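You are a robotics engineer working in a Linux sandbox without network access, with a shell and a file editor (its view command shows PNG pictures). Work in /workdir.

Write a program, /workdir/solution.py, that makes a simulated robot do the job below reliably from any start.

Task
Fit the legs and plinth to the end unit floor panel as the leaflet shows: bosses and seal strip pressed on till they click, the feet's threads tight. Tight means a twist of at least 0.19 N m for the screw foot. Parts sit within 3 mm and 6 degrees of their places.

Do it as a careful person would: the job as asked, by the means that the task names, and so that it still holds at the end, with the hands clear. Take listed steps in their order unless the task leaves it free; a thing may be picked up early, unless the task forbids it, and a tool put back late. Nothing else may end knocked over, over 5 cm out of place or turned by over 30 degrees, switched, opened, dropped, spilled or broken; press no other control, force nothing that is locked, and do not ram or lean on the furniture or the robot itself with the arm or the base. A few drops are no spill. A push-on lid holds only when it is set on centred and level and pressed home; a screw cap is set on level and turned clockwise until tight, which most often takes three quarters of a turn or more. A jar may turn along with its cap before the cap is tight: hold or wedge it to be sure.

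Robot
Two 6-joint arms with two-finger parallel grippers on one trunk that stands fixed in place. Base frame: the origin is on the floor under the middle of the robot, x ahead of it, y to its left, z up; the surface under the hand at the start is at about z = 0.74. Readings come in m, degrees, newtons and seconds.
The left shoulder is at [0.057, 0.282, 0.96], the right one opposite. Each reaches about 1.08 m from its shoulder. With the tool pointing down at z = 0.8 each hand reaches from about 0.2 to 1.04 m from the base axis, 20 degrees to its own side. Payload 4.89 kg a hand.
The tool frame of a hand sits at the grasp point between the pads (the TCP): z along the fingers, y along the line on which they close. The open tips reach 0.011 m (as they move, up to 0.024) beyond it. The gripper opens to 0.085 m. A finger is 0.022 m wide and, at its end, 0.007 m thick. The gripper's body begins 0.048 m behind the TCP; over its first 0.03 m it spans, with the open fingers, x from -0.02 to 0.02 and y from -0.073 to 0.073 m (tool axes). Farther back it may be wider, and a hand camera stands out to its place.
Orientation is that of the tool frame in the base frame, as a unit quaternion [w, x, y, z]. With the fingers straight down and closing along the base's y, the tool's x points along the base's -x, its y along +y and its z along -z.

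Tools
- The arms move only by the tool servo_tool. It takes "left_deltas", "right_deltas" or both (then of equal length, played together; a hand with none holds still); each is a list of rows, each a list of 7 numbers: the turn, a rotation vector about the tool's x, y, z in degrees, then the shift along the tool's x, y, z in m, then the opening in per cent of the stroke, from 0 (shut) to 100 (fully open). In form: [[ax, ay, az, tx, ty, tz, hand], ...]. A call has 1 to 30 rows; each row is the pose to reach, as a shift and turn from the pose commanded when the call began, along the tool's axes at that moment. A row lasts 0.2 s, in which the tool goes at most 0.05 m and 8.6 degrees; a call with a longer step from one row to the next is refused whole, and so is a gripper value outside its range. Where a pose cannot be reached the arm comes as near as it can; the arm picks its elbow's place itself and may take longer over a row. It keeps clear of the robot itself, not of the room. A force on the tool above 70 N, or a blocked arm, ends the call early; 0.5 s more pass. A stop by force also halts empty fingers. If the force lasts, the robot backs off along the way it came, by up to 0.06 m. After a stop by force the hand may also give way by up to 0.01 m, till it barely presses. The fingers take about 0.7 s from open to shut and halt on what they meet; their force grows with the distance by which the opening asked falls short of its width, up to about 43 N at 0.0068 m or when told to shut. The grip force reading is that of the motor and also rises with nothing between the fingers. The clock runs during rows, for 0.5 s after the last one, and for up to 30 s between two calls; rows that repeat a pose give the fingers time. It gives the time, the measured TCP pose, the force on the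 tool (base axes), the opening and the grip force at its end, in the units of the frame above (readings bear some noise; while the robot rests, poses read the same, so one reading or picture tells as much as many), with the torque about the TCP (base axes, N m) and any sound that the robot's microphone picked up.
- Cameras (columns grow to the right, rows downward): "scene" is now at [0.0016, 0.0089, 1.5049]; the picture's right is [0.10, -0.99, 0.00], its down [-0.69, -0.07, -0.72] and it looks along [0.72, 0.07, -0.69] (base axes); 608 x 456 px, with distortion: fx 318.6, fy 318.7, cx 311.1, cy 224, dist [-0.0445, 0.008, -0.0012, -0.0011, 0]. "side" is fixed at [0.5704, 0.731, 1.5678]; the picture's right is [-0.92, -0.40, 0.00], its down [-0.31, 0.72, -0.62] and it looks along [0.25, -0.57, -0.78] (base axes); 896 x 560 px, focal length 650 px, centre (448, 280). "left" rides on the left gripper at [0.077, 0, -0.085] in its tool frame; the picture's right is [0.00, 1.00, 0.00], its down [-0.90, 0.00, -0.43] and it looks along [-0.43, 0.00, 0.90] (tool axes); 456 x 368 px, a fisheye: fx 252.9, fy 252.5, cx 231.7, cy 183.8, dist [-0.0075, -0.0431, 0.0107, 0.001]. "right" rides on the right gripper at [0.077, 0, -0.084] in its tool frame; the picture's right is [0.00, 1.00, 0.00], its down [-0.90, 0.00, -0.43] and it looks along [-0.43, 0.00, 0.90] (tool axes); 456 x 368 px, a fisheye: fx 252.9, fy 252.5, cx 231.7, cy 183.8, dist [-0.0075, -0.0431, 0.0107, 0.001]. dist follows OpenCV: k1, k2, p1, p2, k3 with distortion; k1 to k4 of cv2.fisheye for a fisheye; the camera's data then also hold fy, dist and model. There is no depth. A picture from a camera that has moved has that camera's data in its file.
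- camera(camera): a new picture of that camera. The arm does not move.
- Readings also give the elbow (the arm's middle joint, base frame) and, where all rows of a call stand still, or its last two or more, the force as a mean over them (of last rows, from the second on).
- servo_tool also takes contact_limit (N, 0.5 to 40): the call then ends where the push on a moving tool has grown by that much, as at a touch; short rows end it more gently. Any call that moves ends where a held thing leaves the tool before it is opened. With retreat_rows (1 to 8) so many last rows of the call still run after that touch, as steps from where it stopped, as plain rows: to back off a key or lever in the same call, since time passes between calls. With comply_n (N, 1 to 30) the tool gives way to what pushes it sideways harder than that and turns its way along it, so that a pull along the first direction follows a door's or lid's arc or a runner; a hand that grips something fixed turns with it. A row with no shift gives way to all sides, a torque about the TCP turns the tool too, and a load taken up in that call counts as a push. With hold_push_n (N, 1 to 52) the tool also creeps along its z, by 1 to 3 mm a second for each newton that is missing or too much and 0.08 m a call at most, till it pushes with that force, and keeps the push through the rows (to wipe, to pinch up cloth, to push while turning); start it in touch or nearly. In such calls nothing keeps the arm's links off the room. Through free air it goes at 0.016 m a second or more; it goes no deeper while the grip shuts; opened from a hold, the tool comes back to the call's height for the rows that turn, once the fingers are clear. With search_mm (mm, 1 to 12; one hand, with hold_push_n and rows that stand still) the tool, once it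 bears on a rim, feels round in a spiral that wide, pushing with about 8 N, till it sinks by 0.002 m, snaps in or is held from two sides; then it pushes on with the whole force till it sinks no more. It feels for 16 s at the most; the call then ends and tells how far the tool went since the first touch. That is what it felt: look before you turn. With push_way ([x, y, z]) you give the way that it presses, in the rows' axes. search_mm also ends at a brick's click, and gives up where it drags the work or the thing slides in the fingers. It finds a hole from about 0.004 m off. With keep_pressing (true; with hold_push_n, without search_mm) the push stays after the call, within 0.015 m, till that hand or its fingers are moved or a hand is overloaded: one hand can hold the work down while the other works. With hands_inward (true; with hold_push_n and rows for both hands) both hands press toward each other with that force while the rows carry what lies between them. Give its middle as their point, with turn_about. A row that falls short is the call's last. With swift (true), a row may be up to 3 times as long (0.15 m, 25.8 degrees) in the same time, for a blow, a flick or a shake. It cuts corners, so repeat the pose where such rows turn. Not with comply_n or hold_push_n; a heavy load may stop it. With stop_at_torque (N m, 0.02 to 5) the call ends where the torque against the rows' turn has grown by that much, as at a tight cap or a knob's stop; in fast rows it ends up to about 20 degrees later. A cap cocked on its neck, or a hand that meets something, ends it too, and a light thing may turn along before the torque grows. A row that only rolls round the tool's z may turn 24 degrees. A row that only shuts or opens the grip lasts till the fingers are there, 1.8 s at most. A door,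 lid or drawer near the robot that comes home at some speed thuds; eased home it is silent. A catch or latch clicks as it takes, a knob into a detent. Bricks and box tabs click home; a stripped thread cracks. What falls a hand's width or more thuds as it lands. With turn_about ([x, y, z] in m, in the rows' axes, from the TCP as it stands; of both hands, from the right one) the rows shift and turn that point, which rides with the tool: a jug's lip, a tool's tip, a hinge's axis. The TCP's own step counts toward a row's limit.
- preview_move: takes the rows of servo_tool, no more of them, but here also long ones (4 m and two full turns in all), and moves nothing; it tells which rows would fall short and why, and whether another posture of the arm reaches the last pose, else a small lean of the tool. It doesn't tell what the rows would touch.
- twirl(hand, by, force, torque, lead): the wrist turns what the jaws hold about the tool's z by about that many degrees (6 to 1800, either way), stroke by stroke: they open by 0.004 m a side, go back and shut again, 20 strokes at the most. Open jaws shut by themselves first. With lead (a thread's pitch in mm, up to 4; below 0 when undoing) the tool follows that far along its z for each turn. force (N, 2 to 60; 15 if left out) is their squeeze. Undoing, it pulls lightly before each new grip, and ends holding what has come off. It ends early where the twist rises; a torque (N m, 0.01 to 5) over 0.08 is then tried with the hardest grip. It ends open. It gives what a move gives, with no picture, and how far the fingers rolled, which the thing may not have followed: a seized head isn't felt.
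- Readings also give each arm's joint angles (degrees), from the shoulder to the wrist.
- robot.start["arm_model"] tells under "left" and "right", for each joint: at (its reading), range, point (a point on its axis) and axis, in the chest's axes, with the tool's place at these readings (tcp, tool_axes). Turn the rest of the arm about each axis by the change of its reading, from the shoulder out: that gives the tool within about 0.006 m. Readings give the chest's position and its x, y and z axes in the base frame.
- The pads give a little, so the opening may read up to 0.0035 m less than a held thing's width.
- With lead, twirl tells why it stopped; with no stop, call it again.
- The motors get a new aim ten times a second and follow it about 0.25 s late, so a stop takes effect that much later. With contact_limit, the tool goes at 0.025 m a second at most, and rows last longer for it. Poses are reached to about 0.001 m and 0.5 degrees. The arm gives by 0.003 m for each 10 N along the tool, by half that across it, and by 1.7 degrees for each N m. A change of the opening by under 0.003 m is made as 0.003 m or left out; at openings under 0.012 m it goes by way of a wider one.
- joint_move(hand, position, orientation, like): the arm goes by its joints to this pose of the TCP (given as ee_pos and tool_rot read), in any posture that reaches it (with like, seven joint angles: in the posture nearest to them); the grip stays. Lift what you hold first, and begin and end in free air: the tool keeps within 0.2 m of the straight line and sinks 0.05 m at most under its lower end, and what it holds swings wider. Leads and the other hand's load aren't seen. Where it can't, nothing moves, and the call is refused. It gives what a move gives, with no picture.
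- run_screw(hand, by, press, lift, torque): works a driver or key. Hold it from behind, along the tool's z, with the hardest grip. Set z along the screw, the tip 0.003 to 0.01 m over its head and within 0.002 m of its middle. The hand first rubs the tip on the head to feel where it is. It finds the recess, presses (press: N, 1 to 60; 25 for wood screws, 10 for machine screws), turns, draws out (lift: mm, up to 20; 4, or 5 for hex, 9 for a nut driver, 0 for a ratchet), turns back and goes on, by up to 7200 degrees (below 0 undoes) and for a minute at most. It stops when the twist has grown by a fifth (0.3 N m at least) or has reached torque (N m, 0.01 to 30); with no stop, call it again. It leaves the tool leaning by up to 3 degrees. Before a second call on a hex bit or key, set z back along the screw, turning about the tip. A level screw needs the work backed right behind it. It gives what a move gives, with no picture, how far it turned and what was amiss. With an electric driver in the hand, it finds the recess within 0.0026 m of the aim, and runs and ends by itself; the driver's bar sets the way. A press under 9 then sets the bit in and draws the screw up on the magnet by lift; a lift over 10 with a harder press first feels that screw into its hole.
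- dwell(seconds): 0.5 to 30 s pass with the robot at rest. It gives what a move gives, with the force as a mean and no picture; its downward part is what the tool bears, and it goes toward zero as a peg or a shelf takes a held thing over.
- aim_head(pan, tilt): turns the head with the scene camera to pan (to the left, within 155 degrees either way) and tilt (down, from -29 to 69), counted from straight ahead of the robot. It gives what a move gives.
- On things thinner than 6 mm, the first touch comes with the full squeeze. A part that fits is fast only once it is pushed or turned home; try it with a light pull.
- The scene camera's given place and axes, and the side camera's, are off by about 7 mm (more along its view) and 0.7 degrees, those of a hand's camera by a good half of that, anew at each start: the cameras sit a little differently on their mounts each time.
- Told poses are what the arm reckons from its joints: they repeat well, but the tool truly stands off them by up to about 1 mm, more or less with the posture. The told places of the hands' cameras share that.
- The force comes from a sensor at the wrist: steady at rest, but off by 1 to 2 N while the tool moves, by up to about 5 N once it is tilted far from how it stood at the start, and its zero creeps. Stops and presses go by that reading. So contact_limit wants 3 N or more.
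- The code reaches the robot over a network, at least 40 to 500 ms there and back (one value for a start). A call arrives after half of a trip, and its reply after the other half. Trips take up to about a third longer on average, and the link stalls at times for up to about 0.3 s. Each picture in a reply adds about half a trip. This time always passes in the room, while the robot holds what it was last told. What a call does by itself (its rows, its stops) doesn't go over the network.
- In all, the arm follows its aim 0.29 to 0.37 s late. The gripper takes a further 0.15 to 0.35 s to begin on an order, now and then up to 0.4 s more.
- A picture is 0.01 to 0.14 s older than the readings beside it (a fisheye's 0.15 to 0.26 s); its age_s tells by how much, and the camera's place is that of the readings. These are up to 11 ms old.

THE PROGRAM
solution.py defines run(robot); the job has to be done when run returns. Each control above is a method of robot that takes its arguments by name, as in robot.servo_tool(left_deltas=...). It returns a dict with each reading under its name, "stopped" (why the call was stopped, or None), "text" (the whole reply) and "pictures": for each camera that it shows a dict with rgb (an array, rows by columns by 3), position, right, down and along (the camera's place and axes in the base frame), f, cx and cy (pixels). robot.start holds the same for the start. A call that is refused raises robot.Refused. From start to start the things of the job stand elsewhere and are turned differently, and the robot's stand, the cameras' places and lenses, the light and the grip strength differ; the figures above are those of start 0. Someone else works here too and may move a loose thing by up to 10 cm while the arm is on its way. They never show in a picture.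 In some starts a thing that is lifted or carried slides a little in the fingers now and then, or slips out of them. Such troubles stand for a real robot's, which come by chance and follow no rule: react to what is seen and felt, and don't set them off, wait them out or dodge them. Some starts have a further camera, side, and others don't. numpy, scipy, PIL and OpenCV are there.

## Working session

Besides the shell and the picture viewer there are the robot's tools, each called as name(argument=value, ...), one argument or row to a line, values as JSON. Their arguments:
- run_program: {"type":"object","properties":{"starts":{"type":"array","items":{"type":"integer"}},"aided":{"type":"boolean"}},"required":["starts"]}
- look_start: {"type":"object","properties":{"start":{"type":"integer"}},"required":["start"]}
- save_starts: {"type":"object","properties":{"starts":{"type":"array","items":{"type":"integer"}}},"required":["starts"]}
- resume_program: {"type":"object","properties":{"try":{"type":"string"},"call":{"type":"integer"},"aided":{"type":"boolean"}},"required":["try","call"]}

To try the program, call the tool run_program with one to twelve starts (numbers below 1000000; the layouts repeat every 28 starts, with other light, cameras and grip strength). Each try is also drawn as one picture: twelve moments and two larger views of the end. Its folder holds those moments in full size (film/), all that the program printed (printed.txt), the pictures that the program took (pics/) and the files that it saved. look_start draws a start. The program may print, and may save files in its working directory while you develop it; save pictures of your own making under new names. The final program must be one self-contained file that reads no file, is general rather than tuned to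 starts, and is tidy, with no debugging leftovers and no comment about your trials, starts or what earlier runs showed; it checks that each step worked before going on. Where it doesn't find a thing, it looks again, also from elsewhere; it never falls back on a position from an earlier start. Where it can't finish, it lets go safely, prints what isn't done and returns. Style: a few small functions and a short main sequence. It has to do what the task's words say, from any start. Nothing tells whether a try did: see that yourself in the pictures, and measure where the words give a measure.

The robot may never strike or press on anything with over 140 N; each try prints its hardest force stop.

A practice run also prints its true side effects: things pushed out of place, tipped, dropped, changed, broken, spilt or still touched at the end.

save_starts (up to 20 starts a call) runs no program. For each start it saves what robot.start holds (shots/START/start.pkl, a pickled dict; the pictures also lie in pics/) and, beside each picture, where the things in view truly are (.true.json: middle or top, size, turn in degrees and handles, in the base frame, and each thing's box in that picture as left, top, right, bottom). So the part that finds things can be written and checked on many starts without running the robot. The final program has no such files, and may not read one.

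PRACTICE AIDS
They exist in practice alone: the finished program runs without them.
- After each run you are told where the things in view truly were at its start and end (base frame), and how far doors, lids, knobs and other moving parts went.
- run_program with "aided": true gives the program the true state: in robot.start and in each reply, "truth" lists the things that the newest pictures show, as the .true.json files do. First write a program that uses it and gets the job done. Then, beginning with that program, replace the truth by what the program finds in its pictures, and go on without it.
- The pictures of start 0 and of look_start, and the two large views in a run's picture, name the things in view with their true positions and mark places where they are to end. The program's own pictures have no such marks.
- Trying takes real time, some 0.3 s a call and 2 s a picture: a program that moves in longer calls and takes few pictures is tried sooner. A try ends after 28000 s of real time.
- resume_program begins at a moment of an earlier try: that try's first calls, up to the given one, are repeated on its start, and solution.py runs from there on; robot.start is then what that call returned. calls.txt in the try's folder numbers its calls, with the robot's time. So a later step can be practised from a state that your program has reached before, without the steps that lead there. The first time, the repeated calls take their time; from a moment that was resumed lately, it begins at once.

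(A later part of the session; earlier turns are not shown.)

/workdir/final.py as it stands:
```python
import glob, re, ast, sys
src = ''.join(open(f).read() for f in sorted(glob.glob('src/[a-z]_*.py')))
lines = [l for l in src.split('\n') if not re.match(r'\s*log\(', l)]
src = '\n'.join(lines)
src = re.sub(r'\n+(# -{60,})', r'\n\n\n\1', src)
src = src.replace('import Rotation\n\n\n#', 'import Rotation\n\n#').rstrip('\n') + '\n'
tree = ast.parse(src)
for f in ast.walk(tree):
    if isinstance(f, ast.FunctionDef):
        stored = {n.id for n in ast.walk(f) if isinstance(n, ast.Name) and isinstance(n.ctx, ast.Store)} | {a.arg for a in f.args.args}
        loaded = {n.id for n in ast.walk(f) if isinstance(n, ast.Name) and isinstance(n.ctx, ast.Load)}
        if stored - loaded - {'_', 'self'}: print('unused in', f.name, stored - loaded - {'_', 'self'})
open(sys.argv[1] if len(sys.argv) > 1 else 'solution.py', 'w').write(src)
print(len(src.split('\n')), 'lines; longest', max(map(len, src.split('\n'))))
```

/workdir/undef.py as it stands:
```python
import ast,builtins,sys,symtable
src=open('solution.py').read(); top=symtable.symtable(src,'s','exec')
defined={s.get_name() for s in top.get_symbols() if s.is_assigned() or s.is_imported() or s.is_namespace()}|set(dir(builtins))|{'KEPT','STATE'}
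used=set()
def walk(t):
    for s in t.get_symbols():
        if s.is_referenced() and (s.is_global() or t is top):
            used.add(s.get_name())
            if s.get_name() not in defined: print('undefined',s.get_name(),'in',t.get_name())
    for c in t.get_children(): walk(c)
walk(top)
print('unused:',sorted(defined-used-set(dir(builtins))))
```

```bash
cd /workdir && cat src/k_feet.py src/l_main.py; cat dev_head.py main4.py
```

```text
# ---------------------------------------------------------------- screwing the feet in

PITCH, THREAD = 0.003, 0.009
FIRM, TIGHT = 0.5, 0.3  # N m: the twist that a foot is turned to, and the least that will do if the fingers slip
DISC, DISC_OPEN, SHAFT, SHAFT_OPEN = 0.0554, 0.067, 0.0326, 0.0415
NOTCH = 8


def sweep(arm, foot, room, enough=40):
    """The longest run of tool poses, clockwise by NOTCH degrees, through which the arm can turn a foot."""
    best = []
    for grip in pinches(DISC, 0.032, 0.0415, (0, -15, -30, -45, -55)):
        poses = [foot @ turn(Z, -way) @ grip.pose for way in range(0, 360, NOTCH)]
        free = [min(arm.slack(S) for S in (T, shift(z=THREAD) @ T @ shift(z=-BACK_OFF))) > 0.002
                and arm.clearance(T, DISC_OPEN, room) > 0.002 for T in poses]
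        for ok, run in itertools.groupby(zip(free * 2, poses * 2), lambda pair: pair[0]):
            best = max(best, [T for _, T in run][:len(poses)] if ok else [], key=len)
        if len(best) >= enough:
            break
    return best


def tube_holds(cell, tube):
    """The arms and tool poses that can hold a tube from the side, all unlike, those with the most room first."""
    room, found, seen = cell.room(tube), [], list(tube.misses)
    leans = -75, -67, -60, -52, -45, 45, 52, 60, 70
    for arm, lean, height, way in itertools.product(cell.arms, leans, (0.06, 0.075, 0.09), range(0, 360, 4)):
        T = tube.pose @ turn(Z, way) @ shift(z=height) @ DOWN @ turn(Y, lean) @ shift(z=-0.0135)
        gap = slack = min(arm.slack(T), arm.slack(T @ shift(z=-BACK_OFF)))
        for back in (0, 0.025, BACK_OFF):
            if gap > 0.002:
                gap = min(gap, arm.clearance(T @ shift(z=-back), SHAFT_OPEN, room))
        if gap > 0.002:
            found.append((min(gap, 0.015) + 0.03 * min(slack, 0.06) - 1e-5 * lean + 0.01 * height, arm, T))
    for _, arm, T in sorted(found, key=lambda entry: -entry[0]):
        if all(np.abs(as_vector(inv(S) @ T) / ([0.01] * 3 + [6] * 3)).max() > 1 for S in seen):
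            seen.append(T)
            yield arm, T


def two_hands(cell, tube, foot):
    """The arm that holds the tube, its pose, and the poses through which the other arm turns the foot."""
    best = None, None, []
    for arm, T in itertools.islice(tube_holds(cell, tube), 80):
        holding = [solid._replace(half=solid.half + 0.006) for solid in arm.solids(T, SHAFT_OPEN)]
        poses = sweep(cell.other(arm), foot.pose, Room(cell.furniture + cell.others(foot) + holding, cell.clutter), 6)
        if len(poses) > len(best[2]):
            best = arm, T, poses[max(0, len(poses) // 2 - 3):][:6]
        if len(poses) >= 3:
            break
    if len(best[2]) < 2:
        raise Trouble("the hands cannot both get at a leg")
    log("  holder", best[0].name, "lean %d heading %d gap %.1f" % (180 - tilt(best[1]), heading(best[1][:3, 2]), 1000 * best[0].clearance(best[1], SHAFT_OPEN, cell.room(tube))), "turner lean %d n %d" % (180 - tilt(best[2][0]), len(best[2])))
    return best


def reach_leg(cell, arm, tool, opening):
    """Brings the fingers round a leg; returns by how much a look on the way corrected the leg's place."""
    before = cell.panel.pose
    cell.travel(arm, tool @ shift(z=-BACK_OFF), opening)
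    sight_assembly(cell, [arm.look()])
    change = cell.panel.pose @ inv(before)
    arm.close_in(change @ tool, opening)
    return change


def squeeze(arm, width):
    arm.fingers(0)
    if abs(arm.opening - width) > 0.004:
        raise Trouble("the leg is not in the fingers of the %s hand" % arm.name)


def hurried(arm, poses, way):
    """The poses of a stroke; an upright hand only rolls, and may do that in fewer rows."""
    if tilt(poses[0]) < 178:
        return poses[1:]
    angles = np.linspace(0, way * NOTCH * (len(poses) - 1), len(poses) // 3 + 3)
    return [arm.pose @ turn(Z, angle) for angle in angles[1:]]


def leg_part(cell, shape, seat):
    spot = (cell.panel.pose @ seat)[:2, 3]
    return min((part for part in cell.all(shape) if part.fitted), key=lambda part: np.linalg.norm(part.pose[:2, 3] - spot))


def run_down(cell, seat):
    """Turns a foot down its thread with one hand; a push keeps the tube from turning along until the thread ends."""
    foot, end = leg_part(cell, FOOT, seat), shift(z=-THREAD) @ seat
    arm, poses = max(((arm, sweep(arm, cell.panel.pose @ end, cell.room(foot))) for arm in cell.arms), key=lambda pair: len(pair[1]))
    log("  run down", arm.name, len(poses), "lean %d" % (180 - tilt(poses[0])) if poses else "")
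    if len(poses) < 4:
        raise Trouble("no hand can turn a foot")
    left = (inv(cell.panel.pose @ end) @ foot.pose)[2, 3]
    cell.rest(cell.other(arm))
    change = reach_leg(cell, arm, shift(z=left) @ poses[0], DISC_OPEN)
    notches = int((left / PITCH + 0.25) * 360 / NOTCH)
    while notches > 0:
        stroke = [change @ shift(z=left) @ T for T in poses[:notches + 1]]
        arm.play(stroke[:1])
        squeeze(arm, DISC)
        arm.press(22, hurried(arm, stroke, 1))
        arm.press(1, [arm.pose] * 3)
        log("    left %.1f sank %.1f" % (1000 * left, 1000 * (stroke[0] - arm.pose)[2, 3]), arm.force)
        arm.fingers(DISC_OPEN)
        notches -= len(stroke) - 1
        left = max(0, left - PITCH * (len(stroke) - 1) * NOTCH / 360)
        foot.pose = cell.panel.pose @ shift(z=left) @ end
        if notches > 0:
            arm.play(hurried(arm, stroke[::-1], -1))
    arm.withdraw()


def wring(holder, turner, axis, degrees):
    """Turns a foot in small steps until both hands feel it firm; returns the twist after each step."""
    squeeze(turner, DISC)
    start, zeros = turner.pose, (turner.twist(axis), holder.twist(axis))
    twists, angle = [0], 0
    while angle < degrees and twists[-1] < FIRM:
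        angle = min(degrees, angle + (2 if twists[-1] > 0.12 else 4))
        turner.play([shift(*axis) @ turn(Z, -angle) @ shift(*-axis) @ start] * 2)
        twists.append(min(turner.twist(axis) - zeros[0], zeros[1] - holder.twist(axis)))
        log("      %d %.2f %.2f" % (angle, turner.twist(axis) - zeros[0], zeros[1] - holder.twist(axis)), turner.force)
    turner.fingers(DISC_OPEN)
    return twists[1:]


def tighten(cell, seat):
    """One hand holds the tube while the other turns the foot tight."""
    tube, foot = leg_part(cell, TUBE, seat), leg_part(cell, FOOT, seat)
    holder, hold, poses = two_hands(cell, tube, foot)
    turner = cell.other(holder)
    tube.misses.append(hold)
    cell.rest(turner)
    change = reach_leg(cell, holder, hold, SHAFT_OPEN)
    squeeze(holder, SHAFT)
    change = reach_leg(cell, turner, change @ poses[0], DISC_OPEN) @ change
    for stroke in range(15):
        twists = wring(holder, turner, foot.pose[:3, 3], NOTCH * (len(poses) - 1))
        log("    wrung", true_leg(cell, turner, foot))
        if twists[-1] >= FIRM or stroke > 0 and np.median(twists) >= TIGHT:
            break
        turner.line(change @ poses[0])
    else:
        raise Trouble("a foot does not come tight")
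    print("A foot is tight at %.2f N m." % max(twists))
    turner.withdraw()
    cell.rest(turner)
    holder.withdraw()


# ---------------------------------------------------------------- the job

def clear_hands(cell):
    """Puts back what a hand still holds, and draws both hands out."""
    hold = cell.hold
    if hold and hold.firm and not hold.part.fitted:
        cell.other(hold.arm).withdraw()
        cell.rest(cell.other(hold.arm))
        put_back(cell, hold)
    if cell.hold:
        hold.part.astray, cell.hold = hold.part.shape is not BOARD, None
    for arm in sorted(cell.arms, key=lambda arm: -arm.pose[2, 3]):
        arm.withdraw()


def attempt(cell, step, *arguments):
    """Does a step. If it fails, the hands are cleared, the table is looked over anew, and it is tried again."""
    for aside in (None, 0.02, -0.02, 0, 0.04):
        try:
            if aside is not None:
                clear_hands(cell)
                survey(cell, aside)
            return step(cell, *arguments)
        except Trouble as trouble:
            print("Trouble:", trouble)
            last = trouble
    raise last


def find_kit(cell):
    for aside in (0, 0.03):
        if not cell.complete:
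            survey(cell, aside)
    if not cell.all(BOARD):
        raise Trouble("the plinth board was not found")


def steps():
    """The job in the leaflet's order: what is done, by which function, and with what."""
    yield "find the parts", find_kit
    for shape in ORDER:
        if shape is TUBE:
            yield from (("lay the %s ready" % late.name, lay_ready, late) for late in (STRIP, GRILLE))
        for number, seat in enumerate(seats(shape), 1):
            name = shape.name + (" %d" % number if KIT[shape] > 1 else "")
            yield "fit " + name, fit_part, shape, seat
            if shape is FOOT:
                yield "screw in " + name, run_down, seat
                yield "tighten " + name, tighten, seat
    yield "centre the plinth", centre_board


def run(robot):
    cell, todo = Cell(robot), list(steps())
    try:
        while todo:
            attempt(cell, *todo[0][1:])
            todo.pop(0)
        print("The legs and the plinth are fitted.")
    except Trouble as trouble:
        print("Gave up, as %s. Not done: %s." % (trouble, ", ".join(step[0] for step in todo)))
    try:
        clear_hands(cell)
        for arm in cell.arms:
            cell.rest(arm)
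    except Trouble as trouble:
        print("While clearing the hands:", trouble)
import pickle, os, time, base64
np.set_printoptions(suppress=True, precision=4, linewidth=200)
import builtins
def print(*a, flush=True):
    t = ' '.join(map(str, a))
    with open('log.txt', 'a') as f: f.write(t + '\n')
    if t.startswith(('Trouble', 'GAVE', 'ALL', 'While', 'Gave', 'The legs')): builtins.print(t, flush=True)
def log(*a):
    print(*['[%s]' % ' '.join('%.1f' % v for v in x) if isinstance(x, np.ndarray) else '%.4f' % x if isinstance(x, float) else x for x in a], flush=True)
class Dev:
    def __init__(s, robot, n=0): s.robot, s.n, s.start, s.Refused, s.last = robot, n, robot.start, robot.Refused, robot.start; s.truth = robot.start.get('truth') or []
    def __getattr__(s, k):
        def f(**a):
            r = getattr(s.robot, k)(**a); s.n += 1; s.last = r
            extra = [l for l in r['text'].split('\n') if not l.startswith(('time_s', 'left_', 'right_', 'chest', 'head pan', 'stopped')) and 'joints allow' not in l and l.strip()]
            if k != 'camera' and (extra and (k != 'dwell' or 'heard' in str(extra)) or r['stopped'] and 'changed by as much' not in r['stopped'] or set(a) - {'left_deltas', 'right_deltas', 'seconds', 'contact_limit', 'hold_push_n', 'push_way'}):
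                print('    #%d %.0fs %s' % (s.n, r['time_s'], k), {x: (np.round(y, 2).tolist()) for x, y in a.items() if not x.endswith('deltas') and x != 'hand'}, (r['stopped'] or '').replace('the force on the tool changed by as much as was asked; the commanded pose now lies on the row'+chr(39)+'s line, as far along as the tool got', 'TOUCH'), ' / '.join(extra)[:400], flush=True)
            if k == 'camera': s.pic = r['pictures'][a['camera']]; s.truth = r.get('truth') or []
            return r
        return f
SHAPES = {s.name: s for s in KIT}
def save(cell, label, step=0):
    dev = cell.arms[0].robot
    st = dict(n=dev.n, step=step, parts=[{**vars(p), 'shape': p.shape.name} for p in cell.parts], furniture=[tuple(s) for s in cell.furniture], clutter=cell.clutter,
              arms=[(a.mount, a.asked) for a in cell.arms], model=dev.start['arm_model'], readings={k: v for k, v in cell.readings.items() if k not in ('pictures', 'truth')})
    pickle.dump(st, open('state_%d.pkl' % dev.n, 'wb')); print('== saved', label, 'step', step, 'call', dev.n, 't', cell.readings['time_s'], flush=True)
def restore(robot):
    global CELL
    if 'STATE' not in globals():
        CELL = Cell(Dev(robot)); return CELL, 0
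    st = pickle.loads(base64.b64decode(STATE)); dev = Dev(robot, st['n'])
    dev.start = {**st['readings'], **robot.start, 'arm_model': st['model']}
    cell = CELL = Cell(dev); cell.furniture = [Solid(*s) for s in st['furniture']]; cell.backdrop = cell.furniture[:6]; cell.clutter = st['clutter'] or cell.clutter
    for d in st['parts']:
        p = Part(SHAPES[d['shape']], d['pose']); vars(p).update({k: v for k, v in d.items() if k != 'shape'}); cell.parts.append(p)
    for a, (m, asked) in zip(cell.arms, st['arms']): a.mount, a.asked = m, asked
    if globals().get('RESURVEY'): survey(cell)
    return cell, st.get('step', 0)
def mm(T): return as_vector(T)*[1e3,1e3,1e3,1,1,1]
def truth(cell, *names):
    for t in cell.arms[0].robot.last.get('truth') or []:
        if any(n in t['name'] for n in names) and np.linalg.norm(np.array(t['centre'])[:2]-cell.panel.pose[:2,3])<0.17: print('      true', t['name'], t['centre'], 'yaw', t['yaw'], 'tilt', t['tilt'])

def keep(kind, view, **data):
    """dev: store a picture with what was believed about it"""
    global KEPT
    KEPT = globals().get('KEPT', 0) + 1
    lens = {k: v for k, v in view.lens.items() if k != 'rgb'}
    png = cv2.imencode('.png', np.asarray(view.lens['rgb'])[:, :, ::-1])[1].tobytes()
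    pickle.dump(dict(kind=kind, lens=lens, png=png, mount=view.mount, blockers=[tuple(b) for b in view.blockers], **data), open('k%03d_%s.pkl' % (KEPT, kind), 'wb'))
    return KEPT
def dump(cell): return [(p.shape.name, p.pose.copy(), p.fitted) for p in cell.parts]
TRUE_NAMES = {PANEL: 'floor panel', BOSS: 'boss', TUBE: 'tube', FOOT: 'foot', RING: 'ring', BOARD: 'board', GRILLE: 'grille', STRIP: 'strip'}
def true_of(cell, shape, pose):
    """dev: true centre minus believed centre (mm), yaw error, true tilt"""
    c = apply(pose, (shape.points.min(0) + shape.points.max(0)) / 2)
    ts = [t for t in cell.arms[0].robot.truth if TRUE_NAMES[shape] in t['name']]
    if not ts: return ''
    t = min(ts, key=lambda t: np.linalg.norm(t['centre'] - c)); d = 1000 * (t['centre'] - c)
    if np.linalg.norm(d) > 40: return '| true none'
    return '| true %s %s tilt %d/%d' % (d.round(1), 'yaw %.0f' % ((t['yaw'] + 90 - heading(pose[:3, 0]) + 90) % 180 - 90) if shape.period else '', t['tilt'], tilt(pose))
def true_leg(cell, arm, foot):
    arm.robot.camera(camera=arm.name)
    return [(t['name'][-4:], (1000 * (t['centre'] - foot.pose[:3, 3])).round(1).tolist(), t['yaw'], t['tilt']) for t in arm.robot.truth if np.linalg.norm(np.array(t['centre'])[:2] - foot.pose[:2, 3]) < 0.02]
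def after(cell, part, arm):
    v = arm.look(); p, s = fit(part.shape, part.pose, [v], [.002, .002, .002, 1, 1, 4], others=cell.others(part))
    return 'k%d %.2f %s %s t=%.0f' % (keep('after', v, parts=dump(cell), index=cell.parts.index(part), pose=p), s, mm(inv(part.pose) @ p).round(1), true_of(cell, part.shape, part.pose), cell.readings['time_s'])
def run(robot):
    cell, first = restore(robot); todo = list(steps())
    rng = np.random.default_rng(int(1e4 * abs(robot.start['left_ee_pos'][0])) + first)
    plan = {GRILLE: 13, FOOT: 16 + 3 * int(rng.integers(4)), RING: 11 + int(rng.integers(2))}
    extra = [(BOSS, 1 + int(rng.integers(4))), (TUBE, 7 + int(rng.integers(4))), (STRIP, 15)][int(rng.integers(3))]; plan[extra[0]] = extra[1]
    plan = {k: v for k, v in plan.items() if v >= first and k.name not in globals().get('NODROP', '')}
    old = Cell.travel; now = [0]
    def travel(self, arm, goal, opening=None):
        hold = self.hold
        if hold and hold.arm is arm and plan.get(hold.part.shape, 99) <= now[0]:
            del plan[hold.part.shape]; other = self.other(arm); shape = hold.part.shape
            rows = arm.route(goal, arm.opening, Room(self.furniture + self.others(hold.part) + other.solids(other.pose, other.opening), self.clutter), apply(hold.offset, shape.points))
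            k = int(rng.integers(1, min(6, max(2, len(rows) - 2))))
            arm.play(rows[:k]); log('DROP', shape.name, 'from', 1000 * hold.pose[:3, 3], 'row', k, len(rows))
            arm.play(rows[k:k + 5], STROKE if shape is FOOT else min(STROKE, arm.opening + 0.02)); arm.play(rows[k + 4:]); arm.fingers(0)
            return
        old(self, arm, goal, opening)
    Cell.travel = travel
    oldsurvey = globals()['find_parts']
    def spy(cell, views):
        if cell.complete:
            pickle.dump(dict(parts=dump(cell), furniture=[tuple(s) for s in cell.furniture], views=[(dict(v.lens), v.mount, [tuple(b) for b in v.blockers]) for v in views], truth=dict(TR)), open('survey_%d.pkl' % cell.arms[0].robot.n, 'wb'))
        oldsurvey(cell, views)
        for p in cell.parts:
            if p.astray and not p.fitted:
                cell.arms[0].robot.truth = list(TR.values()); log('   check', p.shape.name, true_of(cell, p.shape, p.pose))
    globals()['find_parts'] = spy
    TR = {}; look = Arm.look; oldsv = globals()['survey']
    def look2(self):
        v = look(self)
        for t in self.robot.truth: TR[(t['name'], tuple(np.round(t['centre'], 2)))] = t
        return v
    def sv(cell, aside=0.0):
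        TR.clear(); oldsv(cell, aside)
    Arm.look = look2; globals()['survey'] = sv
    try:
        for i in range(first, globals().get('LAST', len(todo))):
            now[0] = i
            attempt(cell, *todo[i][1:]); save(cell, todo[i][0], i + 1)
        print("ALL DONE")
    except Trouble as trouble:
        print("GAVE UP", trouble)
    clear_hands(cell)
    for arm in cell.arms: cell.rest(arm)
```

```bash
cd /workdir && export OMP_NUM_THREADS=1 && python3 final.py && python3 undef.py && cat t_reg.py && nproc && time (for r in 036_start205 036_start212 036_start216; do python3 t_reg.py $r > reg_$r.txt 2>&1 & done; wait) ; tail -n 5 reg_*.txt
```

```text
2040 lines; longest 136
unused: ['KEPT', 'STATE', 'run']
from rp import *
from t_find import report
from t_plan import fmt, both_ways
VERB[0]=False
def dumpcell(cell,path):
    pickle.dump(dict(parts=[(p.shape.name,p.pose) for p in cell.parts],mounts=[a.mount for a in cell.arms],clutter=cell.clutter,furniture=[tuple(s) for s in cell.furniture]),open(path,'wb'))
def loadcell(run):
    d=pickle.load(open('cells/%s.pkl'%run,'rb')); cell=newcell(run); cell.parts=[Part(SHAPES[n],T) for n,T in d['parts']]
    cell.clutter=d['clutter']; cell.furniture=[Solid(*s) for s in d['furniture']]; cell.backdrop=cell.furniture[:6]
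    for a,m in zip(cell.arms,d['mounts']): a.mount=m
    return cell
def planall(cell,shapes=ORDER):
    out=[]; P=cell.panel.pose
    for sh in shapes:
        if sh is TUBE:
            for x in (STRIP,GRILLE): out.append(both_ways(cell,cell.all(x)[0],seats(x)[0]))
        if sh is RING:
            for x in cell.all(RING): out.append(both_ways(cell,x,seats(sh)[0]))
        if sh is BOARD: out.append(both_ways(cell,cell.board,seats(sh)[0]))
        o=[]
        for s in seats(sh):
            best=None
            for p in [p for p in cell.all(sh) if not p.fitted]: best=fitting_move(cell,p,s,limit=best.cost if best else 20) or best
            p=best.part if best else p; p.pose=P@s; p.fitted=True; o.append(fmt(best))
        out.append(sh.name.split()[-1]+' '+' '.join(o))
    return ' | '.join(out)
if __name__=='__main__':
  os.makedirs('cells',exist_ok=True)
  for run in sys.argv[1:]:
    cell=newcell(run); t0=time.time(); do_survey(cell,run,0); print(run,round(time.time()-t0),'racks',len(cell.furniture)-6,end=' '); report(cell.parts,int(run.split('start')[1])%28)
    dumpcell(cell,'cells/%s.pkl'%run)
    if cell.complete: print('    ',planall(cell,[BOSS]),flush=True)
1
==> reg_036_start205.txt <==
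036_start205 102 racks 3    panel 0.00 e1 y0 ;   board 0.00 e1 y0 ;   strip 0.00 (0.632,0.065) ;   grille 0.00 e1 y-1 ;   ring 0.00 e1 y0 | 0.00 e1 y-0 ;   tube 0.00 e1 | 0.00 e1 | 0.00 e1 | 0.00 e2 ;   boss 0.00 e1 | 0.00 e2 | 0.00 e2 | 0.00 e2 ;   foot 0.00 e1 | 0.00 e1 | 0.00 e1 | 0.00 (0.963,-0.297) ;
     boss l0:0.1 l-10:0.3 l0:0.2 l0:0.2

==> reg_036_start212.txt <==
036_start212 120 racks 3    panel 0.00 e0 y-0 ;   board 0.00 e0 y-0 ;   strip 0.00 (0.660,0.078) ;   grille 0.00 e2 y-0 ;   ring 0.00 e1 y1 | 0.00 e1 y0 ;   tube 0.00 e0 | 0.00 e0 | 0.00 e0 | 0.00 e0 ;   boss 0.00 e1 | 0.00 e1 | 0.00 e1 | 0.00 e1 t26/26 ;   foot 0.00 e0 | 0.00 e0 | 0.00 e0 | 0.00 (0.906,-0.298) ;
     boss l0:0.2 l-10:0.4 l0:0.3 l-50:5.8

==> reg_036_start216.txt <==
036_start216 100 racks 3    panel 0.00 e0 y1 ;   board 0.00 e1 y0 ;   strip 0.00 (0.649,-0.014) ;   grille 0.00 e1 y0 ;   ring 0.00 e1 y1 | 0.00 e1 y0 ;   tube 0.00 e1 | 0.00 e1 | 0.00 e1 | 0.00 e0 ;   boss 0.00 e0 | 0.00 e0 | 0.00 e0 | 0.00 e0 ;   foot 0.00 e2 | 0.00 e1 | 0.00 e1 | 0.00 (0.907,-0.346) ;
     boss l0:0.2 l-10:0.3 l0:0.2 l0:0.3
real	2m6.628s
user	3m52.092s
sys	0m3.752s
```

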